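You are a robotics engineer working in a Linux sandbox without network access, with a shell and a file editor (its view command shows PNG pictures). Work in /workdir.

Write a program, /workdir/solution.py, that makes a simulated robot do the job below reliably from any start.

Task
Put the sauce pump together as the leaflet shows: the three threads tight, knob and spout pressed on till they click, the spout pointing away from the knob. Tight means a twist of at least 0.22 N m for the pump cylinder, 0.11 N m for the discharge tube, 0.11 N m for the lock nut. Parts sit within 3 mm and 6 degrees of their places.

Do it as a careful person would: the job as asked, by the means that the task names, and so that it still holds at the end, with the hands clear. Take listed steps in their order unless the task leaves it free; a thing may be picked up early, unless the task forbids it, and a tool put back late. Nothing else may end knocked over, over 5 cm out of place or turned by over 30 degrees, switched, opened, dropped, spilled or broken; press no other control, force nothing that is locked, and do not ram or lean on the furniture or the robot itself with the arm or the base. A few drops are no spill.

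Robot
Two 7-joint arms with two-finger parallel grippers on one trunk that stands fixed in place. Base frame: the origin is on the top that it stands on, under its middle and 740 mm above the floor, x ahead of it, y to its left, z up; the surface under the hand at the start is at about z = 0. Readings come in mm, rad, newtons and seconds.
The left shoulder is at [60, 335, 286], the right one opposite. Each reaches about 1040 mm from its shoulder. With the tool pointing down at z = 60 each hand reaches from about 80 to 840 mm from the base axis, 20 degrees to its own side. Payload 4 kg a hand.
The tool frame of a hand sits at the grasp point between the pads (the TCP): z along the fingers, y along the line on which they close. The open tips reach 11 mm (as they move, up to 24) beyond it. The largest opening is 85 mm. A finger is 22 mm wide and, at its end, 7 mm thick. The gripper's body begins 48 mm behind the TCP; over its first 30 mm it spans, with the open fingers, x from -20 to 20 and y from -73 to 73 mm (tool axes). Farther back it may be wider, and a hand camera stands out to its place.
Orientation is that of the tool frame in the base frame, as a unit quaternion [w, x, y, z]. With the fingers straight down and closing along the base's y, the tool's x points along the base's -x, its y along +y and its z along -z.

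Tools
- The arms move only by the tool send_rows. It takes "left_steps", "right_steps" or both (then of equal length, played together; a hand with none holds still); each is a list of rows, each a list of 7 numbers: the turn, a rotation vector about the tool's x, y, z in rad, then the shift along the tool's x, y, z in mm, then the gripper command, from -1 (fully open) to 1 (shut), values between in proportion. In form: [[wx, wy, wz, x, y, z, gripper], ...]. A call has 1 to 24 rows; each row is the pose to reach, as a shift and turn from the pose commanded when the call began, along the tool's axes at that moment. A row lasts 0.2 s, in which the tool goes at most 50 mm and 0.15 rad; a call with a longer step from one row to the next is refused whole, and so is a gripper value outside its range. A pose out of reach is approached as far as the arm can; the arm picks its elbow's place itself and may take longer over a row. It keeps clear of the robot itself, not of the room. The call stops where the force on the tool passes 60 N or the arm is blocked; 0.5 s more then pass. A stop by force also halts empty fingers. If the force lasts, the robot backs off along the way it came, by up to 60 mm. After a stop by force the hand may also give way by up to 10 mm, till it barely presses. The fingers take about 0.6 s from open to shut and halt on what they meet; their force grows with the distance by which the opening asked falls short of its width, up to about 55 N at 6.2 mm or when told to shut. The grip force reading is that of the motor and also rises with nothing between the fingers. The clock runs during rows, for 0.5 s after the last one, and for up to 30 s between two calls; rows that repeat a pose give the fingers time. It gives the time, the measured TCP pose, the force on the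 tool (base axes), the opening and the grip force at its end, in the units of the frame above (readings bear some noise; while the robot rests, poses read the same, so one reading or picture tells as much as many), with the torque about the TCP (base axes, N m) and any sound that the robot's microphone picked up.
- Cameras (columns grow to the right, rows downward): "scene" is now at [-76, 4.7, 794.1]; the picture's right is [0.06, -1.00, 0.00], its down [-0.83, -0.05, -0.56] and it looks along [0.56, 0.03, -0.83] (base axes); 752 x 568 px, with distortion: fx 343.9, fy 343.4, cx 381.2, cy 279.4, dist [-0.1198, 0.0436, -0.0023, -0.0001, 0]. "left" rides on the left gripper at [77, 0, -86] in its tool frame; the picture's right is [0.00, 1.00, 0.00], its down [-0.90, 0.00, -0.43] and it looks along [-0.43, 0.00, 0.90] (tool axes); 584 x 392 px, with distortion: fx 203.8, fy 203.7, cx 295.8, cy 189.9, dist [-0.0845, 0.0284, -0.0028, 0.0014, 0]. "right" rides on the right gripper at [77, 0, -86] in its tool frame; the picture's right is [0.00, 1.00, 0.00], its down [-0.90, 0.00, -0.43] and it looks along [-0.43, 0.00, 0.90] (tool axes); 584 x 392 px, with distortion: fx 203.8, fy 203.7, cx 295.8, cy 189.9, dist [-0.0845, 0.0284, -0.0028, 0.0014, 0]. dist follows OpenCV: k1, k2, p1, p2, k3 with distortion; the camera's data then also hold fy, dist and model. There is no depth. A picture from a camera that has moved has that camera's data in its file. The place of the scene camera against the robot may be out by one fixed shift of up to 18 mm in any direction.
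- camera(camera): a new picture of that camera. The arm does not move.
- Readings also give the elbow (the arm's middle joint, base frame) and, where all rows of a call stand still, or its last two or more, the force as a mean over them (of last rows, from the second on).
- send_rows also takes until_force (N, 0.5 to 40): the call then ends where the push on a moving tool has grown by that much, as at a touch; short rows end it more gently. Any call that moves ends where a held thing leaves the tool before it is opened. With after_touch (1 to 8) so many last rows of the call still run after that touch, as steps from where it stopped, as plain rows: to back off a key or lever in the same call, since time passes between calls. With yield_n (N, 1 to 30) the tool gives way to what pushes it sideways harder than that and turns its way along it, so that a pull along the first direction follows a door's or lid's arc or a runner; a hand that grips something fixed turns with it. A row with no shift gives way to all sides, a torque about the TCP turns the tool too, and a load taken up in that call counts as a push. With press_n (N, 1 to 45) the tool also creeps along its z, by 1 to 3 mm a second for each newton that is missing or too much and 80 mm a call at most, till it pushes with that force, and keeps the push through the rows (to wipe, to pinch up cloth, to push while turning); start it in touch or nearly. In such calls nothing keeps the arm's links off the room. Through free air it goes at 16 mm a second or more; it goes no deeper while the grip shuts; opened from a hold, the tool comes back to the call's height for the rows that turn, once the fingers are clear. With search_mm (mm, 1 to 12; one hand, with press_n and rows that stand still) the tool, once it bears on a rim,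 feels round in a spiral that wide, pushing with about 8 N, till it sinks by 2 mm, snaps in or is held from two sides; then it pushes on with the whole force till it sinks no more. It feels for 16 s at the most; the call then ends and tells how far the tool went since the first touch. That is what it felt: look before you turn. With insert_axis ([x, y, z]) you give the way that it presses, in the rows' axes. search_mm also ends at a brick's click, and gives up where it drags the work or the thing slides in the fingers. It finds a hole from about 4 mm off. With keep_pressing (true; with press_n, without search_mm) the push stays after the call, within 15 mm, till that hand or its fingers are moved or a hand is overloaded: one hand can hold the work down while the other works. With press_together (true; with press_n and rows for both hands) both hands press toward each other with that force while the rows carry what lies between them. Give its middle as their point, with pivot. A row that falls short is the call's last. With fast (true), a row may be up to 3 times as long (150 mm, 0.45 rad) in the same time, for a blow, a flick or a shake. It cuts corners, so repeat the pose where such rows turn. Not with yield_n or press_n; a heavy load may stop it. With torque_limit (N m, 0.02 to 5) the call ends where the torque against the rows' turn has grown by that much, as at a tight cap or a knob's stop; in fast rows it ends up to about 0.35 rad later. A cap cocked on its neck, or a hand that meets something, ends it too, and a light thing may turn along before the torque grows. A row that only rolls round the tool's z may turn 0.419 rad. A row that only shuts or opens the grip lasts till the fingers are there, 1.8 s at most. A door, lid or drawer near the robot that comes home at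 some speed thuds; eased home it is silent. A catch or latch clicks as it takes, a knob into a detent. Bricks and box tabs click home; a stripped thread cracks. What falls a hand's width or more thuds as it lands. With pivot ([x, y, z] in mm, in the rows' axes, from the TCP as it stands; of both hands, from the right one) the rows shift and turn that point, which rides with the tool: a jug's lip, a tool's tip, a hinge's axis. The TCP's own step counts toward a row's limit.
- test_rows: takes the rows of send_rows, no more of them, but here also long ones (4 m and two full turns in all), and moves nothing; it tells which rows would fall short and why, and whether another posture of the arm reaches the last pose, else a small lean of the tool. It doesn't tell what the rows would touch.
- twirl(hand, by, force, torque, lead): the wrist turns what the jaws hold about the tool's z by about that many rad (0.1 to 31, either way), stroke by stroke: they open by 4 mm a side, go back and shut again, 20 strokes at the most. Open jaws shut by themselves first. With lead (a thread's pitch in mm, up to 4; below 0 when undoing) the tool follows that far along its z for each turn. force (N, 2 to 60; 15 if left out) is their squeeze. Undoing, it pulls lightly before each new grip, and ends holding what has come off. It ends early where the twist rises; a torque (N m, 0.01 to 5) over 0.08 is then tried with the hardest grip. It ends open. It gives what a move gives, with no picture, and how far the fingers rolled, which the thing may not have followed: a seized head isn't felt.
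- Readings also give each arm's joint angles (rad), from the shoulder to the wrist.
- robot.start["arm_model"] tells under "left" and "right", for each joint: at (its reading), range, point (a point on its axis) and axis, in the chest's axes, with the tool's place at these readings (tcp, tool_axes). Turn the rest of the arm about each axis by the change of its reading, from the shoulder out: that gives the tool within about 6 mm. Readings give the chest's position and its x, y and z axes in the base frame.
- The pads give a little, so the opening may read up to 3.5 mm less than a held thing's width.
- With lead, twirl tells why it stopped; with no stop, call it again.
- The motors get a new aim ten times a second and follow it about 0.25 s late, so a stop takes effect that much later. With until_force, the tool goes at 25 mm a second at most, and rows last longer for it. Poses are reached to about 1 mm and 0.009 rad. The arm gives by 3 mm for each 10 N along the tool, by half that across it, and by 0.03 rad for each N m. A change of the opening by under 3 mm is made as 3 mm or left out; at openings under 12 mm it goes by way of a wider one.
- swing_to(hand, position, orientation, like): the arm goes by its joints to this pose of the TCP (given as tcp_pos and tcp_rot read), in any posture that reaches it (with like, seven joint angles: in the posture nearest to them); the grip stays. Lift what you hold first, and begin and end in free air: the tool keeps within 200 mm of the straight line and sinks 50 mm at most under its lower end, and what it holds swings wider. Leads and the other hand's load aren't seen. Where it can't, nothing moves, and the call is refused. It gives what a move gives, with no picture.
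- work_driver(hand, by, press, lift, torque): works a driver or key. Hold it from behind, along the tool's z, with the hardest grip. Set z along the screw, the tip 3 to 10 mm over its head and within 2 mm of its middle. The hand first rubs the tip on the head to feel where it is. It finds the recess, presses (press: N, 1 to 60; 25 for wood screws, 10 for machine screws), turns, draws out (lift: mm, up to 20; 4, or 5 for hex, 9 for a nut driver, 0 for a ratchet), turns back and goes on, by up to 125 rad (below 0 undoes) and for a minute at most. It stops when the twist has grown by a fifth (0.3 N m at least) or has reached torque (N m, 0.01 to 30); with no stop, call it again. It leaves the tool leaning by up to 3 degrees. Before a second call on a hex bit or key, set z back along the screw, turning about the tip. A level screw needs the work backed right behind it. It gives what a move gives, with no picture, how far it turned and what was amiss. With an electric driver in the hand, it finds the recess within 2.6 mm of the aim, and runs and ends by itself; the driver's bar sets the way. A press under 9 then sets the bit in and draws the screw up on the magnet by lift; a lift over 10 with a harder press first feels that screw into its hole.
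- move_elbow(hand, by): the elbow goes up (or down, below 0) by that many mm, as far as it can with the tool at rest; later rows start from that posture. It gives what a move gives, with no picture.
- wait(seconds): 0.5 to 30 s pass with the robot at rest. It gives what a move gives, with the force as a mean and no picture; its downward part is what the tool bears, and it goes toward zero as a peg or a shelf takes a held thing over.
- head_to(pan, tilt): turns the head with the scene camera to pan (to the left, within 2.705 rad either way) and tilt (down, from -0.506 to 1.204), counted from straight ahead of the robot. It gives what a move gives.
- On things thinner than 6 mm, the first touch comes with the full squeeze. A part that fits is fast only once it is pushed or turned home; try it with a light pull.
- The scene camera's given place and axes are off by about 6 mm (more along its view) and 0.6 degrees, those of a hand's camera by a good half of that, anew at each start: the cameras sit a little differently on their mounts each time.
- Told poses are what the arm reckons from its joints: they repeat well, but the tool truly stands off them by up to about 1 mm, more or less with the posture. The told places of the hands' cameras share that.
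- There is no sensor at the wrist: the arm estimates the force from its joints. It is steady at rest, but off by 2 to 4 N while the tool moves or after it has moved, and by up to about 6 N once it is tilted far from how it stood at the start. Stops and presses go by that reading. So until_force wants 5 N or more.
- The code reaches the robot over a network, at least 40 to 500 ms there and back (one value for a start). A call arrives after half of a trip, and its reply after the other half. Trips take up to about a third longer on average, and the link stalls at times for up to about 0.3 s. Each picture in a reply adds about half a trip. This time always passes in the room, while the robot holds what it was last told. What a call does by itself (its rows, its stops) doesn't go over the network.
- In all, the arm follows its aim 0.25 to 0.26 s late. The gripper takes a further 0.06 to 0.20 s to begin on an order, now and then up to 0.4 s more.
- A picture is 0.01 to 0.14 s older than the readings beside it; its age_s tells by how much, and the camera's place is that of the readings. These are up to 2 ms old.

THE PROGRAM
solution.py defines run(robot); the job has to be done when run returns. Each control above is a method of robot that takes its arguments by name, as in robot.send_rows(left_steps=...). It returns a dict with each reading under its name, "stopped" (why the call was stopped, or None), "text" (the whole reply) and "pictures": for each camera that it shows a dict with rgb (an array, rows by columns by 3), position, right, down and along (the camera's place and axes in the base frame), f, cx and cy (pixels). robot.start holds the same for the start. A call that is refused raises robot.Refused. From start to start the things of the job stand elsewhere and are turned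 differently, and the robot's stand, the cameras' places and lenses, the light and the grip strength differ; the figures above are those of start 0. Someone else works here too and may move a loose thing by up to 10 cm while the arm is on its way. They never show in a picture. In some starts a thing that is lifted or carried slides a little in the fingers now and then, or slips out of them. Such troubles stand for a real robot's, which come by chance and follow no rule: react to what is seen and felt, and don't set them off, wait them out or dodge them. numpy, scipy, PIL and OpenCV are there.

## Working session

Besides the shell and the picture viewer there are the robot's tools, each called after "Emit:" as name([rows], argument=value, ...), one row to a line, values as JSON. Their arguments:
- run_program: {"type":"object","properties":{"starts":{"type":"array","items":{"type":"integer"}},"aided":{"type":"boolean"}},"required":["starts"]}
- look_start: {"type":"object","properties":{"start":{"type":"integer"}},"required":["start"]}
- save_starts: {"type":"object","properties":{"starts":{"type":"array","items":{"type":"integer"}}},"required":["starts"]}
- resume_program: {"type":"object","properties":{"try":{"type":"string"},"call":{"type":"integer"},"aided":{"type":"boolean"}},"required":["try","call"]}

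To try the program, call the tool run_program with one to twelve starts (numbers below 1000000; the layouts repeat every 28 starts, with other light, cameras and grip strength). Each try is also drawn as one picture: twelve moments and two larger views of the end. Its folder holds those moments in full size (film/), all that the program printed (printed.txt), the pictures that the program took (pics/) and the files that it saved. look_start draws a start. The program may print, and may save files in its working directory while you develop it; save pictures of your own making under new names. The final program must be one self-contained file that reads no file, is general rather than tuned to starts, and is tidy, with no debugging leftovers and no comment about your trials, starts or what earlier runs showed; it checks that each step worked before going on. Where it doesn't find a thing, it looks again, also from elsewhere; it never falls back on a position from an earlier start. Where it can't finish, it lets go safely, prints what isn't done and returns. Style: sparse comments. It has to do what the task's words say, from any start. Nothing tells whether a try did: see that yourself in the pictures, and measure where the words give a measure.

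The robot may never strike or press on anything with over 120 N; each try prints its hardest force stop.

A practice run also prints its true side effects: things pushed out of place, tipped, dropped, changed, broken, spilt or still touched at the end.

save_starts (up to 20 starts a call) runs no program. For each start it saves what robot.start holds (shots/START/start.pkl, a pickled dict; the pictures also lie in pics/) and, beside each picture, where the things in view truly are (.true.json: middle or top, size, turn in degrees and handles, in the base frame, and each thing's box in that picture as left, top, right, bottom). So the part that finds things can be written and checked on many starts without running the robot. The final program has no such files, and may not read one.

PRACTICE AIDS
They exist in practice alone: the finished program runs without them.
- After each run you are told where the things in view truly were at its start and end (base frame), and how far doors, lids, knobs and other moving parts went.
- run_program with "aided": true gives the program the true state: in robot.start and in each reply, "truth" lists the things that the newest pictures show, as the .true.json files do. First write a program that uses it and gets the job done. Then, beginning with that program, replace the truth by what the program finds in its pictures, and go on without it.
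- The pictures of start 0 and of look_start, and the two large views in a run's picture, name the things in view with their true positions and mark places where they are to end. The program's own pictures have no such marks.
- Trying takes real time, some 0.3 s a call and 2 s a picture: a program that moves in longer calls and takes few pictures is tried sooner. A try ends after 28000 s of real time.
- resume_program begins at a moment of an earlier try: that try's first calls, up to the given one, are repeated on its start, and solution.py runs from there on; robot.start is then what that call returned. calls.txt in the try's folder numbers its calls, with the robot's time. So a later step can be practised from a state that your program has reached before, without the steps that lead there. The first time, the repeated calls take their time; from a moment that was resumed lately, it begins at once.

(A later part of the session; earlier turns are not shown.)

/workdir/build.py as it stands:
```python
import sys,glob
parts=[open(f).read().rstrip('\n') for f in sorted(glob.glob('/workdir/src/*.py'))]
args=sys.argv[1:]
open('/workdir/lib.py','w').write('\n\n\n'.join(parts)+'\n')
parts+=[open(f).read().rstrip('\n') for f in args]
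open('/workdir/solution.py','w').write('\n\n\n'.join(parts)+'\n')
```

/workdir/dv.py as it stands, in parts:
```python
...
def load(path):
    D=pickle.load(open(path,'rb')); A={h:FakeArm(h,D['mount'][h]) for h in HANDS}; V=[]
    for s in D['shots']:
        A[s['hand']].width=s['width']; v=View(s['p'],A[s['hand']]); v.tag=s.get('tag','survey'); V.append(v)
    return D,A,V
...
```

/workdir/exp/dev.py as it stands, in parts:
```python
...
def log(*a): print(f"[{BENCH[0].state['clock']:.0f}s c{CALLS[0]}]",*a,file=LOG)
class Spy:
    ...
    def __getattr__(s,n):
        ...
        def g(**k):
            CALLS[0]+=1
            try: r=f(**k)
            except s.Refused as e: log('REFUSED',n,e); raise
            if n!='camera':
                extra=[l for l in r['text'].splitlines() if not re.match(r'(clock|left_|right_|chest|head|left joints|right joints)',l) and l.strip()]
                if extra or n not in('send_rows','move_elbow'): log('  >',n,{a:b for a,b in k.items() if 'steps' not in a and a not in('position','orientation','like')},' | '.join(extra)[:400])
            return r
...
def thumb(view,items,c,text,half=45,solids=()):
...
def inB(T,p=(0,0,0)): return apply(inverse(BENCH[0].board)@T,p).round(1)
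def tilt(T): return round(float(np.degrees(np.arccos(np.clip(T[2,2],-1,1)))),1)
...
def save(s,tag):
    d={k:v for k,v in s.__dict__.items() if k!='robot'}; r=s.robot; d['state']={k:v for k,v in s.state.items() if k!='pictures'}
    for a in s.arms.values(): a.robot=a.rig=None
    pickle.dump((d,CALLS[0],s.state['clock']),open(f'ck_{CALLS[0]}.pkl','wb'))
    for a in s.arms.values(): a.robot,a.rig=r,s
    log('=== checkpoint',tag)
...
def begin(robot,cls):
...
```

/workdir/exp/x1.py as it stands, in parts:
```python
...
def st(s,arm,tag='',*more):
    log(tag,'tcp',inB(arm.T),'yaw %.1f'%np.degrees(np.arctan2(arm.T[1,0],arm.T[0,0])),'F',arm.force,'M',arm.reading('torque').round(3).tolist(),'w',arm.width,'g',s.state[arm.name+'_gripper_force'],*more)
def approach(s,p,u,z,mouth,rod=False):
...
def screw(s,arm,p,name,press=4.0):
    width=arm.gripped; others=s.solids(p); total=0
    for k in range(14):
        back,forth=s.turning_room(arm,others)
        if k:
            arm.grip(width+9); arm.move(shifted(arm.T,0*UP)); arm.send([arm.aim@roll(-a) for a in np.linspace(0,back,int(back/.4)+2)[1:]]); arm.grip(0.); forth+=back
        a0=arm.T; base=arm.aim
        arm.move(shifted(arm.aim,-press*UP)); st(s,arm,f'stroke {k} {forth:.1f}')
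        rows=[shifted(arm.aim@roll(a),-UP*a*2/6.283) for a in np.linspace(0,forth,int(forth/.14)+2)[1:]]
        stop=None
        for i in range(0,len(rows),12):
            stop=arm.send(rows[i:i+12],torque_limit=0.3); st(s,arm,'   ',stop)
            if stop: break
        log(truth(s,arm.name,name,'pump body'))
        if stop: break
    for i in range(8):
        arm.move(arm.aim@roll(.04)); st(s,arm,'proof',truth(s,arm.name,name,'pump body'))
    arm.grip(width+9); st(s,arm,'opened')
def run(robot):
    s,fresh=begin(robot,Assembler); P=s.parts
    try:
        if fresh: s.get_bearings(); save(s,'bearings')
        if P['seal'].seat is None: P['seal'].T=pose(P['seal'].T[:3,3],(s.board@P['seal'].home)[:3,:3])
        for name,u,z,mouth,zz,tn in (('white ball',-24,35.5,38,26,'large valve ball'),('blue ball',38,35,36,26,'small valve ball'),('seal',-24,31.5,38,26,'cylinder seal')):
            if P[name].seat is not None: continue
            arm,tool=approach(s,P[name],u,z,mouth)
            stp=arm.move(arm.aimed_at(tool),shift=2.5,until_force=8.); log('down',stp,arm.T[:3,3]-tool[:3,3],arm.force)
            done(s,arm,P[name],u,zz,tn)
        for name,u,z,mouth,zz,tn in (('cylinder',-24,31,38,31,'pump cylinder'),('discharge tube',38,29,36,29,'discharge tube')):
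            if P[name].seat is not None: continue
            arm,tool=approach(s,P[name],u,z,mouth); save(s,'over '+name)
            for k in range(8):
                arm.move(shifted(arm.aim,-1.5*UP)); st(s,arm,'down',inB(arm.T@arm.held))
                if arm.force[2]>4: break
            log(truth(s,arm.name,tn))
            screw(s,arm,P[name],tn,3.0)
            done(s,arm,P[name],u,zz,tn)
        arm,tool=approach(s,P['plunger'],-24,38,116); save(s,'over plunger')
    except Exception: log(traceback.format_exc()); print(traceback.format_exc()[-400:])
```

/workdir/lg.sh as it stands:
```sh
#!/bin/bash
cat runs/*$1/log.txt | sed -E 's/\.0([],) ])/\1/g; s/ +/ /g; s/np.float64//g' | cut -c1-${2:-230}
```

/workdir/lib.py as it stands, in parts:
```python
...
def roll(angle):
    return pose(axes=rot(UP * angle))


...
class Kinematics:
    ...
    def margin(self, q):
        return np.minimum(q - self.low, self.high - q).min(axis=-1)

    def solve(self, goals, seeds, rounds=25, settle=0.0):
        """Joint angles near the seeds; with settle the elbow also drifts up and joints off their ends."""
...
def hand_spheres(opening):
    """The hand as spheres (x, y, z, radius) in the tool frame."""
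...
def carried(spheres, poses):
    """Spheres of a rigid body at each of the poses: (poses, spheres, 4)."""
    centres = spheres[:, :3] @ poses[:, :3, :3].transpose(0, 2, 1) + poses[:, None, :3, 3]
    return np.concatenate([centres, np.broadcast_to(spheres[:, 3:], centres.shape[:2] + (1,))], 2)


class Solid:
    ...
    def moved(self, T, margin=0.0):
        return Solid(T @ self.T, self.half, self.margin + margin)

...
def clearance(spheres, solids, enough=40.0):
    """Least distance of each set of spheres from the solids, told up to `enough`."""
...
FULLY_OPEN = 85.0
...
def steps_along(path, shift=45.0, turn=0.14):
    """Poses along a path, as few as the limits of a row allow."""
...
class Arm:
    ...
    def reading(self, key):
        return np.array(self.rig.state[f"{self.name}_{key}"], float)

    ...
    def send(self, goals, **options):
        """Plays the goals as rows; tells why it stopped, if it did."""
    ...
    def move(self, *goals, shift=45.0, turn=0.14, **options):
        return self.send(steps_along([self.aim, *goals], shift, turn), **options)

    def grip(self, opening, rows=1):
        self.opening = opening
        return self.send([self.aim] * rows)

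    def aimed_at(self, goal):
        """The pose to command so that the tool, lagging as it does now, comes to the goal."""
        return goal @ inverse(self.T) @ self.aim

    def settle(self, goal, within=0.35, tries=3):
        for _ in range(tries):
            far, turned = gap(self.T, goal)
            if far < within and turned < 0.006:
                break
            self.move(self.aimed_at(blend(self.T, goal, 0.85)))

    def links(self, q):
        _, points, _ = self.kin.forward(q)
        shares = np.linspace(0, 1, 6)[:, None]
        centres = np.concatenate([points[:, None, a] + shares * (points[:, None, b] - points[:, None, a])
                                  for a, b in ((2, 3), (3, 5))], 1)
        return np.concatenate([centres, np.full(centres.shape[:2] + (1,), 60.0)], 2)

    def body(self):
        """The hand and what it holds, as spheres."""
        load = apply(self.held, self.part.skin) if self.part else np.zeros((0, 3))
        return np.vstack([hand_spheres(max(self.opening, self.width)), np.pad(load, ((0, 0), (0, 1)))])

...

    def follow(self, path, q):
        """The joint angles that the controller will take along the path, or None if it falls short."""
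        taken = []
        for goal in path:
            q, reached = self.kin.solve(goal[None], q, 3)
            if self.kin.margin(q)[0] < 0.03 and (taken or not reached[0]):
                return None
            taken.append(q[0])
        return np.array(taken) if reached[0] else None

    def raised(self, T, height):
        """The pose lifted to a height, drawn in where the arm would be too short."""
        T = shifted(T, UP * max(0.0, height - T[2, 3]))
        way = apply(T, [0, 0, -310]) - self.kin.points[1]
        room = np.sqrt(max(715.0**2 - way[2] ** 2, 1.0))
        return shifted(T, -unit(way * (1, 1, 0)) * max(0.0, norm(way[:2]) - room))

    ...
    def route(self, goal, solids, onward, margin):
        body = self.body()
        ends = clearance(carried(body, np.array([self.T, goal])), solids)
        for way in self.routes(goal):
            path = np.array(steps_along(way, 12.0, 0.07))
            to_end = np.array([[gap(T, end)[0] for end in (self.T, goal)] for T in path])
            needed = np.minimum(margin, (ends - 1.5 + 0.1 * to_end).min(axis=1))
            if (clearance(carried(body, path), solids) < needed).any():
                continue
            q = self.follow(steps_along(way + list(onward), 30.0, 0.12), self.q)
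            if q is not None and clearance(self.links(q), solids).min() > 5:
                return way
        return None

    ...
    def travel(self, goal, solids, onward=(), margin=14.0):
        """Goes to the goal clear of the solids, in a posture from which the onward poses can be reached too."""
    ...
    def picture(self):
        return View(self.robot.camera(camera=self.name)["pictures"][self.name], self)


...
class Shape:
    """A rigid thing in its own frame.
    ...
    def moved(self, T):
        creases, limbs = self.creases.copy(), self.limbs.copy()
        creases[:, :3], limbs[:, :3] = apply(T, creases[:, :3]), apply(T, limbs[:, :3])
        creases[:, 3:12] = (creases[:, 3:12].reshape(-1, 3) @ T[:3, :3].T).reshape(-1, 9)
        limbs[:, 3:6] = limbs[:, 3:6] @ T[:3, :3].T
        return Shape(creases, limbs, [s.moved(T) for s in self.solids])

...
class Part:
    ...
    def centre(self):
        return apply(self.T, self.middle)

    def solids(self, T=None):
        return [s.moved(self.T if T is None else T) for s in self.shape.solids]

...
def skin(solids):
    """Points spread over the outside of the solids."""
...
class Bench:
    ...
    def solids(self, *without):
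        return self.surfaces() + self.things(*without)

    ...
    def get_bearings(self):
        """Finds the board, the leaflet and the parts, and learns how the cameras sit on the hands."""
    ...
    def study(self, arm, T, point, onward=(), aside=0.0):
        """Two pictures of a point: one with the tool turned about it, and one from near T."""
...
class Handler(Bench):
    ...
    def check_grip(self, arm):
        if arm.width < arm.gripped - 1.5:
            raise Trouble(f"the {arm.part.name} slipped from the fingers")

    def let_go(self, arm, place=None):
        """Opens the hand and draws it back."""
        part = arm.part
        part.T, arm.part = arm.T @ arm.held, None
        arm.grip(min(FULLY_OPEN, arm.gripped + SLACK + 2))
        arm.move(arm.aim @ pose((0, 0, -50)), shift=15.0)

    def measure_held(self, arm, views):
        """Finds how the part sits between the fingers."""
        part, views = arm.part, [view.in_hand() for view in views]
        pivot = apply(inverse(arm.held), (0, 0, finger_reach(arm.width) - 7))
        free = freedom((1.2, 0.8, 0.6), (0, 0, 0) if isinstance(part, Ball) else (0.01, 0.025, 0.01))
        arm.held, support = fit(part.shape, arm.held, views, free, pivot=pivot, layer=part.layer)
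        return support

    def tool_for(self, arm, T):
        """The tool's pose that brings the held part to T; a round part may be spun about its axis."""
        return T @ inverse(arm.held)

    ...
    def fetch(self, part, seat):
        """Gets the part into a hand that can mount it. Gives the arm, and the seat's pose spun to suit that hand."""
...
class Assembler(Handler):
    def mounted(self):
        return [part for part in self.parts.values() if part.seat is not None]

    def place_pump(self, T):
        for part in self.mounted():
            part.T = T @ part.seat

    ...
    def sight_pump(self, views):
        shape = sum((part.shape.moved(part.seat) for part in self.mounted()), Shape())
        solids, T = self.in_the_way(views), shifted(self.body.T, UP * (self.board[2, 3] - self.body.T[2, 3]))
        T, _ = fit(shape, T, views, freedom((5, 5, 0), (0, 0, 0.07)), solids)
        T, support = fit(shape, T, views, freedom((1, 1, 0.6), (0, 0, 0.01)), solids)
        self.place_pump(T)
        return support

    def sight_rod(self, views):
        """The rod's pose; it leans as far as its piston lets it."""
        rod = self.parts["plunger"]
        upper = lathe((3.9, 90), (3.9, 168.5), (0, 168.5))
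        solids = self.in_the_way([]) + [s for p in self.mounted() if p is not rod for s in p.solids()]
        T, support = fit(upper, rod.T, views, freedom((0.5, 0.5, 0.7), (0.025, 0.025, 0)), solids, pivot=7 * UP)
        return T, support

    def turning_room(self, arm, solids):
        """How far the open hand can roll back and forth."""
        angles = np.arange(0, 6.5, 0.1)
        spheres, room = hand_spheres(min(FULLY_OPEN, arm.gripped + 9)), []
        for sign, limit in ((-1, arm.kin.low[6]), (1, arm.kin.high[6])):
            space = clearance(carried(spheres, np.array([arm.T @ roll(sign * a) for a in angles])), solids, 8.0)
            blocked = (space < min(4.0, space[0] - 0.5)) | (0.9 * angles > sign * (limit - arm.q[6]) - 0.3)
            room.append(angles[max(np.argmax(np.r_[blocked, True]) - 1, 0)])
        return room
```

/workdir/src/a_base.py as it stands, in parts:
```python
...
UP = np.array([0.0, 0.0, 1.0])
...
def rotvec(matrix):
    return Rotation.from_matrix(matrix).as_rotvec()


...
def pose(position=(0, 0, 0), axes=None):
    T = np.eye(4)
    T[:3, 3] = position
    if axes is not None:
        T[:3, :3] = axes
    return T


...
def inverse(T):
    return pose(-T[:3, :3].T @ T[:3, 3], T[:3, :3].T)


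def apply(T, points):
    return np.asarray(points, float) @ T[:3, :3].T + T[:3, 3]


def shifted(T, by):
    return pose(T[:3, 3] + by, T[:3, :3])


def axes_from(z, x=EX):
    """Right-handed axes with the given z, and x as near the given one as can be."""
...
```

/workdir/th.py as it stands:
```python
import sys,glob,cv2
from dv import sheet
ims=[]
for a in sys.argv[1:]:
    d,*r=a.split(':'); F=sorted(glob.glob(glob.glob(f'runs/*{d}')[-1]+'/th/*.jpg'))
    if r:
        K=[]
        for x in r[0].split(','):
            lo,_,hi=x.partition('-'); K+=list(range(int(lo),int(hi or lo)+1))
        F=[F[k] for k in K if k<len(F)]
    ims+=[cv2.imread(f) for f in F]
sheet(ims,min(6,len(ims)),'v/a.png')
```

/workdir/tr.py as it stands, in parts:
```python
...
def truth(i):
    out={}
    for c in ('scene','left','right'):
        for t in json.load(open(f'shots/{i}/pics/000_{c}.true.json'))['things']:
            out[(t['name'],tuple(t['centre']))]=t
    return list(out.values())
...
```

```bash
cd /workdir && python3 - <<'E'
p='src/d_arm.py'; s=open(p).read()
a=s.index('    def follow(self, path, q):'); b=s.index('    def raised(')
s=s[:a]+'''    def track(self, path):
        """The joint angles that the controller will take along the path, and whether each pose is within reach."""
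        q, taken = self.q, []
        for goal in path:
            q, reached = self.kin.solve(goal[None], q, 3)
            taken.append((q[0], reached[0]))
        return map(np.array, zip(*taken))

    def can_follow(self, path, solids):
        q, reached = self.track(path)
        return reached[-1] and self.kin.margin(q)[len(q) > 1:].min() > 0.03 and clearance(self.links(q), solids).min() > 5

'''+s[b:]
s=s.replace('''            q = self.follow(steps_along(way + list(onward), 30.0, 0.12), self.q)
            if q is not None and clearance(self.links(q), solids).min() > 5:
''','''            if self.can_follow(steps_along(way + list(onward), 30.0, 0.12), solids):
''')
s=s.replace("self.kin.margin(q)[len(q) > 1:].min()","self.kin.margin(q[min(1, len(q) - 1):]).min()")
open(p,'w').write(s)
p='src/k_steps.py'; s=open(p).read()
a=s.index('    def turning_room(')
s=s[:a]+'''    def turning_room(self, arm, solids):
        """How far the open hand can roll back and forth."""
        angles = np.arange(0, 6.5, 0.1)
        spheres, room = hand_spheres(min(FULLY_OPEN, arm.gripped + 9)), []
        for sign in (-1, 1):
            path = np.array([arm.T @ roll(sign * a) for a in angles])
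            q, reached = arm.track(path)
            blocked = ~reached
            for space, least in ((clearance(carried(spheres, path), solids), 4.0), (clearance(arm.links(q), solids), 15.0),
                                 (100 * arm.kin.margin(q), 25.0)):
                blocked |= space < min(least, space[0] - 0.5)
            room.append(angles[max(np.argmax(np.r_[blocked, True]) - 1, 0)])
        return room
'''
open(p,'w').write(s)
p='exp/x1.py'; s=open(p).read()
s=s.replace('''            arm,tool=approach(s,P[name],u,z,mouth); save(s,'over '+name)
''','''            arm=next((a for a in s.arms.values() if a.part is P[name]),None)
            if not arm: arm,tool=approach(s,P[name],u,z,mouth); save(s,'over '+name)
''')
s=s.replace("st(s,arm,f'stroke {k} {forth:.1f}')","st(s,arm,f'stroke {k} {forth:.1f}',arm.q)")
s=s.replace("for i in range(0,len(rows),12):\n            stop=arm.send(rows[i:i+12]","for i in range(0,len(rows),24):\n            stop=arm.send(rows[i:i+24]")
s=s.replace("for i in range(8):\n        arm.move(arm.aim@roll(.04))","for i in range(6):\n        arm.move(arm.aim@roll(.06))")
s=s.replace("screw(s,arm,P[name],tn,3.0)","screw(s,arm,P[name],tn,4.0)")
open(p,'w').write(s)
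E
python3 build.py exp/dev.py exp/x1.py; python3 - <<'E'
import pickle,sys
import numpy as np
import lib
m=sys.modules['solmod']=lib
d,c,clock=pickle.load(open('runs/025_start8/ck_167.pkl','rb'))
for a in d['arms'].values(): print(a.kin.axes[6]@a.kin.tool[:3,2])
E
```

```text
1.0000000000000935
-1.0000000000000935
```

Emit:
resume_program(try="025_start8", call=167, aided=true)

```text
start 8: the program ran to its end; ended at 571 s after 87 calls; force stops 0; side effects: none; picture: runs/026_start8/film.png
truly, at the start (base frame, mm): large valve ball middle [386.0, 27.0, 20.0], turned 72.0 degrees; cylinder seal middle [651.0, -28.0, 23.0], turned 135.0 degrees; plunger middle [610.0, -267.0, 96.0], turned 67.0 degrees; bridge plate middle [435.0, 230.0, 24.0], turned 135.0 degrees; guide bush middle [642.0, 41.0, 20.0], turned -141.0 degrees; gauging collar middle [752.0, -108.0, 22.0], turned 135.0 degrees; gauging collar middle [706.0, -154.0, 22.0], turned 135.0 degrees; return spring middle [358.0, -1.0, 37.0], turned 37.0 degrees; spring washer middle [516.0, 106.0, 24.0], turned 135.0 degrees; pump cylinder middle [772.0, -51.0, 33.0], turned -140.0 degrees; discharge tube middle [487.0, -130.0, 23.0], turned -84.0 degrees; lock nut middle [385.0, 156.0, 18.0], turned -30.0 degrees; pump knob middle [274.0, 277.0, 16.0], turned -16.0 degrees; pump spout middle [553.0, 14.0, 21.0], turned 164.0 degrees; sauce pump leaflet middle [318.0, -220.0, 133.0], turned 140.0 degrees; pump body middle [484.0, -10.0, 25.0], turned 135.0 degrees
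truly, at the end (base frame, mm): large valve ball middle [500.0, -28.0, 34.0], turned 75.0 degrees; small valve ball middle [457.0, 16.0, 33.0], turned 114.0 degrees; cylinder seal middle [501.0, -28.0, 29.0], turned 118.0 degrees; plunger middle [610.0, -267.0, 96.0], turned 67.0 degrees; bridge plate middle [435.0, 230.0, 24.0], turned 135.0 degrees; guide bush middle [642.0, 41.0, 20.0], turned -141.0 degrees; gauging collar middle [752.0, -108.0, 22.0], turned 135.0 degrees; gauging collar middle [706.0, -154.0, 22.0], turned 135.0 degrees; return spring middle [358.0, -1.0, 37.0], turned 37.0 degrees; spring washer middle [516.0, 106.0, 24.0], turned 135.0 degrees; pump cylinder middle [501.0, -28.0, 74.0], turned -137.0 degrees; discharge tube middle [520.0, -109.0, 80.0], turned -54.0 degrees; lock nut middle [385.0, 156.0, 18.0], turned -30.0 degrees; pump knob middle [274.0, 277.0, 16.0], turned -16.0 degrees; pump spout middle [553.0, 14.0, 21.0], turned 164.0 degrees; pump body middle [484.0, -10.0, 25.0], turned 134.0 degrees
,u,z,mouth); save(s,'over '+name)
                         ~~~~~~~~^^^^^^^^^^^^^^^^^^^^^
  File "solution.py", line 1746, in approach
    s.check_grip(arm); s.measure_held(arm,V); sup=s.sight_pump(V)
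    ~~~~~~~~~~~~^^^^^
  File "solution.py", line 1536, in check_grip
    raise Trouble(f"the {arm.part.name} slipped from the fingers")
<run_path>.Trouble: the discharge tube slipped from the fingers
```

```bash
cd /workdir && ./lg.sh 026_start8 220; python3 th.py 026_start8
```

```text
[397s c168] down tcp [-23.8 0.5 117.5] yaw -67.8 F [ 0.4 -0.2 -1.1] M [0.06, -0.14, 0.15] w 40.9 g 41.2 [-24.1 1.6 37.9]
[398s c169] down tcp [-23.8 0.3 117.5] yaw -67.8 F [-0.8 -0.7 1.6] M [0.07, -0.08, 0.12] w 40.9 g 41.3 [-24.1 1.6 37.9]
[399s c170] down tcp [-23.8 0.5 117.5] yaw -67.8 F [-1.7 -1.2 5.8] M [0.09, -0.09, 0.13] w 40.9 g 41.3 [-24.1 1.6 37.9]
[399s c171] [('cylinder', [-23.7, 0.8, 78.8], -160, 0, [37, 122])]
[401s c172] stroke 0 1.5 tcp [-23.9 0.1 117.5] yaw -67.8 F [-3.8 -3.4 13. ] M [-0.01, 0.05, 0.15] w 40.9 g 41.4 [ 0.9 0.76 0.53 1.45 -0.4 1.05 -1.47]
[404s c173] tcp [-24.1 0.1 116.8] yaw -153.5 F [-3.4 -3.6 11.8] M [0.06, 0.12, 0.11] w 40.9 g 41.4 None
[404s c174] [('cylinder', [-24.4, 0, 78.8], 114, 0, [36, 121]), ('ump body', [-0.4, 0, 24.8], 135, 0, [12, 38])]
[418s c179] stroke 1 6.4 tcp [-24.1 1. 116.3] yaw -147.1 F [-2.2 -1.4 8.7] M [-0.04, 0.04, -0.01] w 40.3 g 41.9 [ 0.03 1.11 -1.29 1.41 1.06 1.4 2.38]
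[424s c180] tcp [-24.5 -0.4 115.1] yaw 22 F [-0.5 -0.1 7.6] M [0.14, -0.22, -0.04] w 40.3 g 42 None
[431s c181] tcp [-23.9 1. 113.8] yaw -153.6 F [-1.6 -0.7 5.9] M [-0.07, 0.02, 0.01] w 40.3 g 42 None
[431s c182] [('cylinder', [-24.4, 0, 76.8], 107, 0, [34, 119]), ('ump body', [-0.4, 0, 24.8], 135, 0, [12, 38])]
[445s c187] stroke 2 6.4 tcp [-24. 2. 113.9] yaw -147.1 F [-1.4 -1. 9.3] M [-0.08, 0.03, -0.11] w 39.5 g 41.4 [ 0.02 1.12 -1.29 1.43 1.06 1.39 2.38]
[452s c188] tcp [-25.1 -1.2 112.8] yaw 21.8 F [1.8 0.9 7.3] M [-0.18, -0.39, 0.16] w 39.5 g 41.7 None
[458s c189] tcp [-23.7 1.6 111.4] yaw -153.6 F [-2.9 -1.7 8.3] M [0.03, -0.34, 0.01] w 39.5 g 41.7 None
[458s c190] [('cylinder', [-24.4, 0, 74.8], 101, 0, [32, 117]), ('ump body', [-0.4, 0, 24.8], 135, 0, [12, 38])]
[466s c195] stroke 3 0 tcp [-23.1 2.3 111.1] yaw -153.6 F [-2.8 -1.1 8.8] M [0.04, 0, -0.01] w 39.5 g 41.8 [ 0.83 0.74 0.4 1.48 -0.33 0.99 -3.02]
[467s c196] tcp [-23.1 2.3 111.1] yaw -153.5 F [-2.8 -1.2 8.9] M [0.07, 0.01, -0.01] w 39.5 g 41.5 None
[467s c197] [('cylinder', [-24.4, 0, 74.8], 101, 0, [32, 117]), ('ump body', [-0.4, 0, 24.8], 135, 0, [12, 38])]
[480s c202] stroke 4 6.4 tcp [-23.4 3.4 110.9] yaw -146.9 F [-2.1 -0.8 9.6] M [-0.17, 0.04, 0.08] w 40.3 g 42 [ 0.03 1.07 -1.22 1.45 1.01 1.32 2.4 ]
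[486s c203] tcp [-25.3 0.4 109.8] yaw 21.7 F [4.7 3. 5.5] M [-0.17, 0.03, -0.14] w 40.3 g 41 None
[486s c204] > send_rows {'torque_limit': 0.3} stopped in row 5 (right hand): the torque grew by the amount asked; the commanded pose is now the measured one
[489s c204] tcp [-26.1 -0.4 108.7] yaw -7.3 F [0.5 0.7 1.5] M [0.04, -0.12, 0.02] w 40 g 40.6 stopped in row 5 (right hand): the torque grew by the amount asked; the commanded pose is now the measured one
[489s c205] [('cylinder', [-24.4, 1.5, 73.8], -116, 0, [31, 116]), ('ump body', [0.3, 0.7, 24.8], 134, 0, [12, 38])]
[490s c207] proof tcp [-26.3 0.5 109.4] yaw -10.9 F [1.2 1.4 1.8] M [-0.04, -0.07, -0.04] w 40 g 40.1 [('cylinder', [-24.4, 1.5, 73.8], -119, 0, [31, 116]), ('ump body', [0.3, 0.7, 24.8], 134, 0, [12, 38])]
[492s c209] proof tcp [-26.3 0.1 109.2] yaw -14.3 F [ 2.3 -1.3 0.6] M [0.21, 0.15, -0.08] w 40 g 41.1 [('cylinder', [-24.4, 1.5, 73.8], -123, 0, [31, 116]), ('ump body', [0.3, 0.7, 24.8], 134, 0, [12, 38])]
[494s c211] proof tcp [-26.5 0.1 109.2] yaw -17.5 F [1. 0. 1.2] M [0.07, 0.07, -0.02] w 40 g 39.9 [('cylinder', [-24.4, 1.5, 73.8], -126, 0, [31, 116]), ('ump body', [0.3, 0.7, 24.8], 134, 0, [12, 38])]
[496s c213] proof tcp [-26.5 0.6 109.2] yaw -21.2 F [0.1 1.5 1.3] M [-0.38, -0.13, -0.07] w 40 g 39.8 [('cylinder', [-24.4, 1.5, 73.8], -130, 0, [31, 116]), ('ump body', [0.3, 0.7, 24.8], 134, 0, [12, 38])]
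[498s c215] proof tcp [-26.5 0.6 109.2] yaw -24.4 F [-0.5 1.1 1.3] M [-0.25, -0.11, -0.09] w 40 g 40.4 [('cylinder', [-24.4, 1.5, 73.8], -133, 0, [31, 116]), ('ump body', [0.3, 0.7, 24.8], 134, 0, [12, 38])]
[500s c217] proof tcp [-26.6 0.8 109.2] yaw -28.1 F [-0.2 0.5 1.6] M [-0.27, -0.07, -0.07] w 40 g 39.4 [('cylinder', [-24.4, 1.5, 73.8], -137, 0, [31, 116]), ('ump body', [0.3, 0.7, 24.8], 134, 0, [12, 38])]
[502s c218] opened tcp [-25.9 0.1 109.1] yaw -28.1 F [-0.9 -0.5 1.9] M [0.07, -0.25, -0.04] w 49.6 g 0.1
[505s c222] [('cylinder', [-24.4, 1.5, 73.8], -137, 0, [31, 116]), ('ump body', [0.3, 0.7, 24.8], 134, 0, [12, 38])]
[505s c222] === checkpoint cylinder
[505s c222] plan discharge tube 1.0s right to [-132. 54. 12.] t0 w 23.4 pitch 60 tool tilt 23 -> 60 from [-85.7 82.1 22.9] t 83.3
[517s c227] examine discharge tube 0.2s True [-86. 83. 23.6] t 83.8 like 0.93 th [1, 2]
[528s c233] taken discharge tube width 23.5/23.4 now 23.5 grip 40.7
[532s c235] held discharge tube 0.43 d [ 0.18 1.45 -0.42] [-0.1 0.2 -0.1] end [-71.33 1.17 57.65] th 3
[540s c239] plan discharge tube 0.3s right final w 23.4 pitch 0 tool tilt 0 -> 0 from [-132. 54. 79.5] t 0.0
[549s c244] examine discharge tube 0.2s True [-132. 52.6 79.8] t 0.2 like 0.90 th [4, 5]
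[558s c248] taken discharge tube width 23.5/23.4 now 23.5 grip 33.0
[558s c249] > send_rows {} heard: thud | stopped in row 8 (right hand): the held thing left the tool; the commanded pose is now the measured one
[571s c254] Traceback (most recent call last):
 File "solution.py", line 1791, in run
 if not arm: arm,tool=approach(s,P[name],u,z,mouth); save(s,'over '+name)
 ~~~~~~~~^^^^^^^^^^^^^^^^^^^^^
 File "solution.py", line 1746, in approach
 s.check_grip(arm); s.measure_held(arm,V); sup=s.sight_pump(V)
 ~~~~~~~~~~~~^^^^^
 File "solution.py", line 1536, in check_grip
 raise Trouble(f"the {arm.part.name} slipped from the fingers")
<run_path>.Trouble: the discharge tube slipped from the fingers
```

```bash
cd /workdir && cat > exp/x1.py <<'E'
def st(s,arm,tag='',*more):
    log(tag,'tcp',inB(arm.T),'yaw %.1f t%.1f'%(np.degrees(np.arctan2(arm.T[1,0],arm.T[0,0])),180-tilt(arm.T)),'F',arm.force,'M',arm.reading('torque').round(3).tolist(),'w',arm.width,'g',s.state[arm.name+'_gripper_force'],*more)
def approach(s,p,u,z,mouth,rod=False):
    seat=s.body.T@pose((u,0,z))
    arm,seat=s.fetch(p,seat)
    local=inverse(s.body.T)@seat
    tool=s.tool_for(arm,seat); top=seat[:3,3]+UP*(mouth-z)
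    V=s.study(arm,shifted(tool,UP*(mouth-z+15)),top,[tool],np.hypot(*p.skin[:,:2].T).max()+10)
    s.check_grip(arm); s.measure_held(arm,V); sup=s.sight_pump(V)
    shape=sum((q.shape.moved(q.seat) for q in s.mounted()),Shape())
    log('pump',round(sup,2),inB(s.body.T),np.degrees(rotvec((inverse(s.board)@s.body.T)[:3,:3])).round(1),[thumb(v,[(shape,s.body.T)],top,'pump',70) for v in V])
    seat=s.body.T@local
    if rod:
        R,sup=s.sight_rod(V); tip=apply(R,(0,0,168.5)); log('rod',round(sup,2),inB(R,(0,0,168.5)),tilt(R),[thumb(v,[(s.parts['plunger'].shape,R)],top,'rod',40) for v in V])
        seat=shifted(seat,(tip-seat[:3,3])*(1,1,0))
    tool=s.tool_for(arm,seat)
    above=shifted(tool,UP*(mouth-z+3))
    arm.travel(above,s.solids(),[tool]); arm.settle(above); log('settled',arm.T[:3,3]-above[:3,3])
    s.tool=tool
    return arm,tool
def done(s,arm,p,u,z,name):
    s.let_go(arm); p.seat=pose((u,0,z)); s.place_pump(s.body.T)
    v=arm.picture(); thumb(v,[(p.shape,p.T)],p.centre,'done',70); log(truth(s,arm.name,name,'pump body')); save(s,p.name)
def screw(s,arm,p,name,u,needed,strokes=14):
    width=arm.gripped; others=s.solids(p); centre=apply(s.body.T,(u,0,0))
    def on_axis(): return pose((*centre[:2],arm.T[2,3]),axes_from(-UP,arm.T[:3,0]))
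    for k in range(strokes):
        back,forth=s.turning_room(arm,others)
        if k:
            T=on_axis(); arm.send([T@roll(-a) for a in np.linspace(0,back,int(back/.4)+2)]); arm.settle(T@roll(-back)); arm.grip(0.); forth+=back
        st(s,arm,f'stroke {k} {forth:.1f}')
        T=on_axis(); forth=min(forth-.3,24*.25)
        if forth>.1:
            stop=arm.send([T@roll(a) for a in np.linspace(0,forth,int(forth/.25)+2)[1:]][:24],torque_limit=0.35,press_n=12.,keep_pressing=True); st(s,arm,'   ',stop and stop[:60])
            if stop:
                arm.send([arm.aim]*2+[arm.aim@roll(a) for a in np.linspace(0,.24,5)[1:]],press_n=14.,keep_pressing=True); st(s,arm,'   proof')
        m=arm.reading('torque')[2]; arm.grip(width+9); st(s,arm,'   opened',round(m-arm.reading('torque')[2],3),truth(s,arm.name,name,'pump body'))
        if m-arm.reading('torque')[2]>needed*1.2: break
def holder(s,p): return next((a for a in s.arms.values() if a.part is p),None)
def run(robot):
    s,fresh=begin(robot,Assembler); P=s.parts
    try:
        if fresh: s.get_bearings(); save(s,'bearings')
        if P['seal'].seat is None: P['seal'].T=pose(P['seal'].T[:3,3],(s.board@P['seal'].home)[:3,:3])
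        for name,u,z,mouth,zz,tn in (('white ball',-24,35.5,38,26,'large valve ball'),('blue ball',38,35,36,26,'small valve ball'),('seal',-24,31.5,38,26,'cylinder seal')):
            if P[name].seat is not None: continue
            arm,tool=approach(s,P[name],u,z,mouth)
            stp=arm.move(arm.aimed_at(tool),shift=2.5,until_force=8.); log('down',stp,arm.T[:3,3]-tool[:3,3],arm.force)
            done(s,arm,P[name],u,zz,tn)
        for name,u,z,mouth,zz,tn,need in (('cylinder',-24,31,38,31,'pump cylinder',.22),('discharge tube',38,29,36,29,'discharge tube',.11)):
            if P[name].seat is not None: continue
            arm=holder(s,P[name])
            if not arm: arm,tool=approach(s,P[name],u,z,mouth); save(s,'over '+name)
            stp=arm.move(shifted(arm.aim,-12*UP),shift=1.5,until_force=6.); st(s,arm,'down',inB(arm.T@arm.held),stp)
            log(truth(s,arm.name,tn))
            screw(s,arm,P[name],tn,u,need)
            done(s,arm,P[name],u,zz,tn)
        arm,tool=approach(s,P['plunger'],-24,38,116); save(s,'over plunger')
    except Exception: log(traceback.format_exc()); print(traceback.format_exc()[-400:])
E
python3 build.py exp/dev.py exp/x1.py
```

```text
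(no output)
```

Emit:
resume_program(try="025_start8", call=167, aided=true)

```text
start 8: the program ran to its end; ended at 398 s after 1 calls; force stops 0; side effects: sp cylinder is still touched; picture: runs/027_start8/film.png
truly, at the start (base frame, mm): large valve ball middle [386.0, 27.0, 20.0], turned 72.0 degrees; cylinder seal middle [651.0, -28.0, 23.0], turned 135.0 degrees; plunger middle [610.0, -267.0, 96.0], turned 67.0 degrees; bridge plate middle [435.0, 230.0, 24.0], turned 135.0 degrees; guide bush middle [642.0, 41.0, 20.0], turned -141.0 degrees; gauging collar middle [752.0, -108.0, 22.0], turned 135.0 degrees; gauging collar middle [706.0, -154.0, 22.0], turned 135.0 degrees; return spring middle [358.0, -1.0, 37.0], turned 37.0 degrees; spring washer middle [516.0, 106.0, 24.0], turned 135.0 degrees; pump cylinder middle [772.0, -51.0, 33.0], turned -140.0 degrees; discharge tube middle [487.0, -130.0, 23.0], turned -84.0 degrees; lock nut middle [385.0, 156.0, 18.0], turned -30.0 degrees; pump knob middle [274.0, 277.0, 16.0], turned -16.0 degrees; pump spout middle [553.0, 14.0, 21.0], turned 164.0 degrees; sauce pump leaflet middle [318.0, -220.0, 133.0], turned 140.0 degrees; pump body middle [484.0, -10.0, 25.0], turned 135.0 degrees
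truly, at the end (base frame, mm): cylinder seal middle [502.0, -27.0, 29.0], turned 119.0 degrees; plunger middle [610.0, -267.0, 96.0], turned 67.0 degrees; bridge plate middle [435.0, 230.0, 24.0], turned 135.0 degrees; guide bush middle [642.0, 41.0, 20.0], turned -141.0 degrees; gauging collar middle [752.0, -108.0, 22.0], turned 135.0 degrees; gauging collar middle [706.0, -154.0, 22.0], turned 135.0 degrees; return spring middle [358.0, -1.0, 37.0], turned 37.0 degrees; spring washer middle [516.0, 106.0, 24.0], turned 135.0 degrees; pump cylinder middle [501.0, -27.0, 79.0], turned -160.0 degrees; discharge tube middle [487.0, -130.0, 23.0], turned -84.0 degrees; lock nut middle [385.0, 156.0, 18.0], turned -30.0 degrees; pump knob middle [274.0, 277.0, 16.0], turned -16.0 degrees; pump spout middle [553.0, 14.0, 21.0], turned 164.0 degrees; pump body middle [484.0, -10.0, 25.0], turned 135.0 degrees; pump drying board middle [516.0, 21.0, 13.0], turned 135.0 degrees; sauce pump leaflet middle [318.0, -220.0, 133.0], turned 140.0 degrees
Traceback (most recent call last):
  File "solution.py", line 1789, in run
    log(truth(s,arm.name,tn))
        ^^^^^
NameError: name 'truth' is not defined. Did you mean: 'mouth'?
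```

```bash
cd /workdir && ./lg.sh 027_start8 260; python3 th.py 027_start8
```

```text
[396s c168] > send_rows {'until_force': 6.0} stopped in row 5 (right hand): the force on the tool changed by as much as was asked; the commanded pose now lies on the row's line, as far along as the tool got
[398s c168] down tcp [-23.8 0.5 117.5] yaw -67.8 t0.7 F [-0.2 0.3 2. ] M [0.05, -0.06, 0.12] w 40.9 g 41.2 [-24.1 1.6 37.9] stopped in row 5 (right hand): the force on the tool changed by as much as was asked; the commanded pose now lies on the row's line, as 
[398s c168] Traceback (most recent call last):
 File "solution.py", line 1789, in run
 log(truth(s,arm.name,tn))
 ^^^^^
NameError: name 'truth' is not defined. Did you mean: 'mouth'?
Traceback (most recent call last):
  File "/workdir/th.py", line 12, in <module>
    sheet(ims,min(6,len(ims)),'v/a.png')
    ~~~~~^^^^^^^^^^^^^^^^^^^^^^^^^^^^^^^
  File "/workdir/dv.py", line 21, in sheet
    h=max(i.shape[0] for i in ims); w=max(i.shape[1] for i in ims)
ValueError: max() iterable argument is empty
```

```bash
cd /workdir && cat >> exp/dev.py <<'E'
def truth(s,cam,*names):
    T=s.robot.camera(camera=cam).get('truth') or []
    return [(t['name'][-8:],apply(inverse(s.board),t['centre']).round(1).tolist(),t['yaw'],t['tilt'],t['foot_top_z']) for t in T if t['name'] in names]
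E
sed -i "s/' | '.join(extra)\[:400\])/' | '.join(extra).replace('the commanded pose','').replace(' is now the measured one','')[:300].split('now lies')[0])/" exp/dev.py; sed -i "s/inB(arm.T@arm.held),stp)/inB(arm.T@arm.held))/" exp/x1.py; python3 build.py exp/dev.py exp/x1.py
```

```text
(no output)
```

Emit:
resume_program(try="025_start8", call=167, aided=true)

```text
start 8: the program ran to its end; ended at 415 s after 10 calls; force stops 0; side effects: sp cylinder is still touched; picture: runs/028_start8/film.png
truly, at the start (base frame, mm): large valve ball middle [386.0, 27.0, 20.0], turned 72.0 degrees; cylinder seal middle [651.0, -28.0, 23.0], turned 135.0 degrees; plunger middle [610.0, -267.0, 96.0], turned 67.0 degrees; bridge plate middle [435.0, 230.0, 24.0], turned 135.0 degrees; guide bush middle [642.0, 41.0, 20.0], turned -141.0 degrees; gauging collar middle [752.0, -108.0, 22.0], turned 135.0 degrees; gauging collar middle [706.0, -154.0, 22.0], turned 135.0 degrees; return spring middle [358.0, -1.0, 37.0], turned 37.0 degrees; spring washer middle [516.0, 106.0, 24.0], turned 135.0 degrees; pump cylinder middle [772.0, -51.0, 33.0], turned -140.0 degrees; discharge tube middle [487.0, -130.0, 23.0], turned -84.0 degrees; lock nut middle [385.0, 156.0, 18.0], turned -30.0 degrees; pump knob middle [274.0, 277.0, 16.0], turned -16.0 degrees; pump spout middle [553.0, 14.0, 21.0], turned 164.0 degrees; sauce pump leaflet middle [318.0, -220.0, 133.0], turned 140.0 degrees; pump body middle [484.0, -10.0, 25.0], turned 135.0 degrees
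truly, at the end (base frame, mm): small valve ball middle [458.0, 17.0, 33.0], turned 123.0 degrees; cylinder seal middle [502.0, -27.0, 29.0], turned 119.0 degrees; plunger middle [610.0, -267.0, 96.0], turned 67.0 degrees; bridge plate middle [435.0, 230.0, 24.0], turned 135.0 degrees; guide bush middle [642.0, 41.0, 20.0], turned -141.0 degrees; gauging collar middle [752.0, -108.0, 22.0], turned 135.0 degrees; gauging collar middle [706.0, -154.0, 22.0], turned 135.0 degrees; return spring middle [358.0, -1.0, 37.0], turned 37.0 degrees; spring washer middle [516.0, 106.0, 24.0], turned 135.0 degrees; pump cylinder middle [502.0, -27.0, 79.0], turned 131.0 degrees; discharge tube middle [487.0, -130.0, 23.0], turned -84.0 degrees; lock nut middle [385.0, 156.0, 18.0], turned -30.0 degrees; pump knob middle [274.0, 277.0, 16.0], turned -16.0 degrees; pump spout middle [553.0, 14.0, 21.0], turned 164.0 degrees; pump body middle [485.0, -10.0, 25.0], turned 135.0 degrees; pump drying board middle [516.0, 21.0, 13.0], turned 135.0 degrees
ents)
                             ~~~~~~~~~~~~~~~~~~~~~~~~~^^^^^^^^^^^^^
  File "solution.py", line 1643, in g
    try: r=f(**k)
           ~^^^^^
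           ~~~~~~~~~~~~^^
Refused: row 1 steps farther than a row can; nothing moved
```

```bash
cd /workdir && ./lg.sh 028_start8 260; python3 th.py 028_start8
```

```text
[396s c168] > send_rows {'until_force': 6.0} stopped in row 5 (right hand): the force on the tool changed by as much as was asked; 
[398s c168] down tcp [-23.8 0.5 117.5] yaw -67.8 t0.7 F [-0.2 0.3 2. ] M [0.05, -0.06, 0.12] w 40.9 g 41.2 [-24.1 1.6 37.9]
[398s c169] [('cylinder', [-23.7, 0.8, 78.8], -160, 0, [37, 122])]
[398s c169] stroke 0 1.5 tcp [-23.8 0.5 117.5] yaw -67.8 t0.7 F [-0.2 0.3 2. ] M [0.05, -0.06, 0.12] w 40.9 g 41.2
[401s c170] tcp [-24.1 0.3 117. ] yaw -136.3 t0.3 F [-4.4 -3.8 10.4] M [-0.06, 0.2, 0.07] w 40.9 g 40.7 None
[403s c172] opened tcp [-24.4 -0.4 112. ] yaw -136.3 t0.3 F [-0.5 0.7 1.1] M [-0.07, 0.04, -0.01] w 50.4 g 0.1 0.08 [('cylinder', [-23.7, 0.8, 78.8], 131, 0, [37, 121]), ('ump body', [0.3, 0.7, 24.8], 135, 0, [12, 38])]
[414s c176] stroke 1 6.5 tcp [-24.3 1. 112.1] yaw -141 t0.3 F [-1.4 -2.1 0.4] M [-0.24, -0.21, -0.06] w 40.9 g 41.5
[414s c177] REFUSED send_rows row 1 steps farther than a row can; nothing moved
[414s c177] Traceback (most recent call last):
 File "solution.py", line 1793, in run
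 screw(s,arm,P[name],tn,u,need)
 ~~~~~^^^^^^^^^^^^^^^^^^^^^^^^^
 File "solution.py", line 1771, in screw
 stop=arm.send([T@roll(a) for a in np.linspace(0,forth,int(forth/.25)+2)[1:]][:24],torque_limit=0.35,press_n=12.,keep_pressing=True); st(s,arm,' ',stop and stop[:60])
 File "solution.py", line 334, in send
 stopped = self.command("send_rows", **{f"{self.name}_steps": rows}, **options)["stopped"]
 ~~~~~~~~~~~~^^^^^^^^^^^^^^^^^^^^^^^^^^^^^^^^^^^^^^^^^^^^^^^^^^^^^^^^
 File "solution.py", line 324, in command
 reply = self.rig.state = getattr(self.robot, tool)(**arguments)
 ~~~~~~~~~~~~~~~~~~~~~~~~~^^^^^^^^^^^^^
 File "solution.py", line 1643, in g
 try: r=f(**k)
 ~^^^^^
 ~~~~~~~~~~~~^^
Refused: row 1 steps farther than a row can; nothing moved
Traceback (most recent call last):
  File "/workdir/th.py", line 12, in <module>
    sheet(ims,min(6,len(ims)),'v/a.png')
    ~~~~~^^^^^^^^^^^^^^^^^^^^^^^^^^^^^^^
  File "/workdir/dv.py", line 21, in sheet
    h=max(i.shape[0] for i in ims); w=max(i.shape[1] for i in ims)
ValueError: max() iterable argument is empty
```

```bash
cd /workdir && python3 - <<'E'
p='exp/x1.py'; s=open(p).read()
a=s.index('def screw('); b=s.index('def holder')
s=s[:a]+'''def rolls(arm,angle,step): return [arm.aim@roll(a) for a in np.linspace(0,angle,int(abs(angle)/step)+2)[1:]]
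def screw(s,arm,p,name,u,needed,strokes=14):
    width=arm.gripped; others=s.solids(p); centre=apply(s.body.T,(u,0,0)); z=arm.T[2,3]
    def on_axis(): return pose((*centre[:2],z),axes_from(-UP,arm.aim[:3,0]))
    for k in range(strokes):
        if k: arm.aim=arm.T; arm.move(on_axis())
        back,forth=s.turning_room(arm,others)
        if k:
            arm.send(rolls(arm,-back,.4)); arm.settle(on_axis()); arm.grip(0.); forth+=back
        st(s,arm,f'stroke {k} {forth:.1f}')
        forth=min(forth-.3,23.9*.25)
        if forth>.1:
            stop=arm.send(rolls(arm,forth,.25),torque_limit=0.35,press_n=12.,keep_pressing=True); st(s,arm,'   ',stop and stop[:60])
            if stop:
                arm.send([arm.aim]*2+rolls(arm,.24,.06),press_n=14.,keep_pressing=True); st(s,arm,'   proof')
        z=arm.T[2,3]
        m=arm.reading('torque')[2]; arm.grip(width+9); st(s,arm,'   opened',round(m-arm.reading('torque')[2],3),truth(s,arm.name,name,'pump body'))
        if m-arm.reading('torque')[2]>needed*1.2: break
    arm.aim=arm.T
'''+s[b:]
open(p,'w').write(s)
E
python3 build.py exp/dev.py exp/x1.py
```

```text
(no output)
```

Emit:
resume_program(try="025_start8", call=167, aided=true)

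```text
start 8: the program ran to its end; ended at 761 s after 201 calls; force stops 0; side effects: sp plunger is still touched; picture: runs/029_start8/film.png
truly, at the start (base frame, mm): large valve ball middle [386.0, 27.0, 20.0], turned 72.0 degrees; cylinder seal middle [651.0, -28.0, 23.0], turned 135.0 degrees; plunger middle [610.0, -267.0, 96.0], turned 67.0 degrees; bridge plate middle [435.0, 230.0, 24.0], turned 135.0 degrees; guide bush middle [642.0, 41.0, 20.0], turned -141.0 degrees; gauging collar middle [752.0, -108.0, 22.0], turned 135.0 degrees; gauging collar middle [706.0, -154.0, 22.0], turned 135.0 degrees; return spring middle [358.0, -1.0, 37.0], turned 37.0 degrees; spring washer middle [516.0, 106.0, 24.0], turned 135.0 degrees; pump cylinder middle [772.0, -51.0, 33.0], turned -140.0 degrees; discharge tube middle [487.0, -130.0, 23.0], turned -84.0 degrees; lock nut middle [385.0, 156.0, 18.0], turned -30.0 degrees; pump knob middle [274.0, 277.0, 16.0], turned -16.0 degrees; pump spout middle [553.0, 14.0, 21.0], turned 164.0 degrees; sauce pump leaflet middle [318.0, -220.0, 133.0], turned 140.0 degrees; pump body middle [484.0, -10.0, 25.0], turned 135.0 degrees
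truly, at the end (base frame, mm): cylinder seal middle [502.0, -28.0, 29.0], turned 119.0 degrees; plunger middle [503.0, -26.0, 204.0], turned 111.0 degrees; bridge plate middle [435.0, 230.0, 24.0], turned 135.0 degrees; guide bush middle [642.0, 41.0, 20.0], turned -141.0 degrees; gauging collar middle [752.0, -108.0, 22.0], turned 135.0 degrees; gauging collar middle [706.0, -154.0, 22.0], turned 135.0 degrees; return spring middle [358.0, -1.0, 37.0], turned 37.0 degrees; spring washer middle [517.0, 106.0, 24.0], turned 124.0 degrees; pump cylinder middle [502.0, -27.0, 75.0], turned -162.0 degrees; discharge tube middle [494.0, 100.0, 25.0], turned -2.0 degrees; lock nut middle [385.0, 156.0, 18.0], turned -30.0 degrees; pump knob middle [274.0, 277.0, 16.0], turned -16.0 degrees; pump spout middle [553.0, 14.0, 21.0], turned 164.0 degrees; pump body middle [486.0, -10.0, 25.0], turned 135.0 degrees; pump drying board middle [516.0, 21.0, 13.0], turned 135.0 degrees; sauce pump leaflet middle [318.0, -220.0, 133.0], turned 140.0 degrees
```

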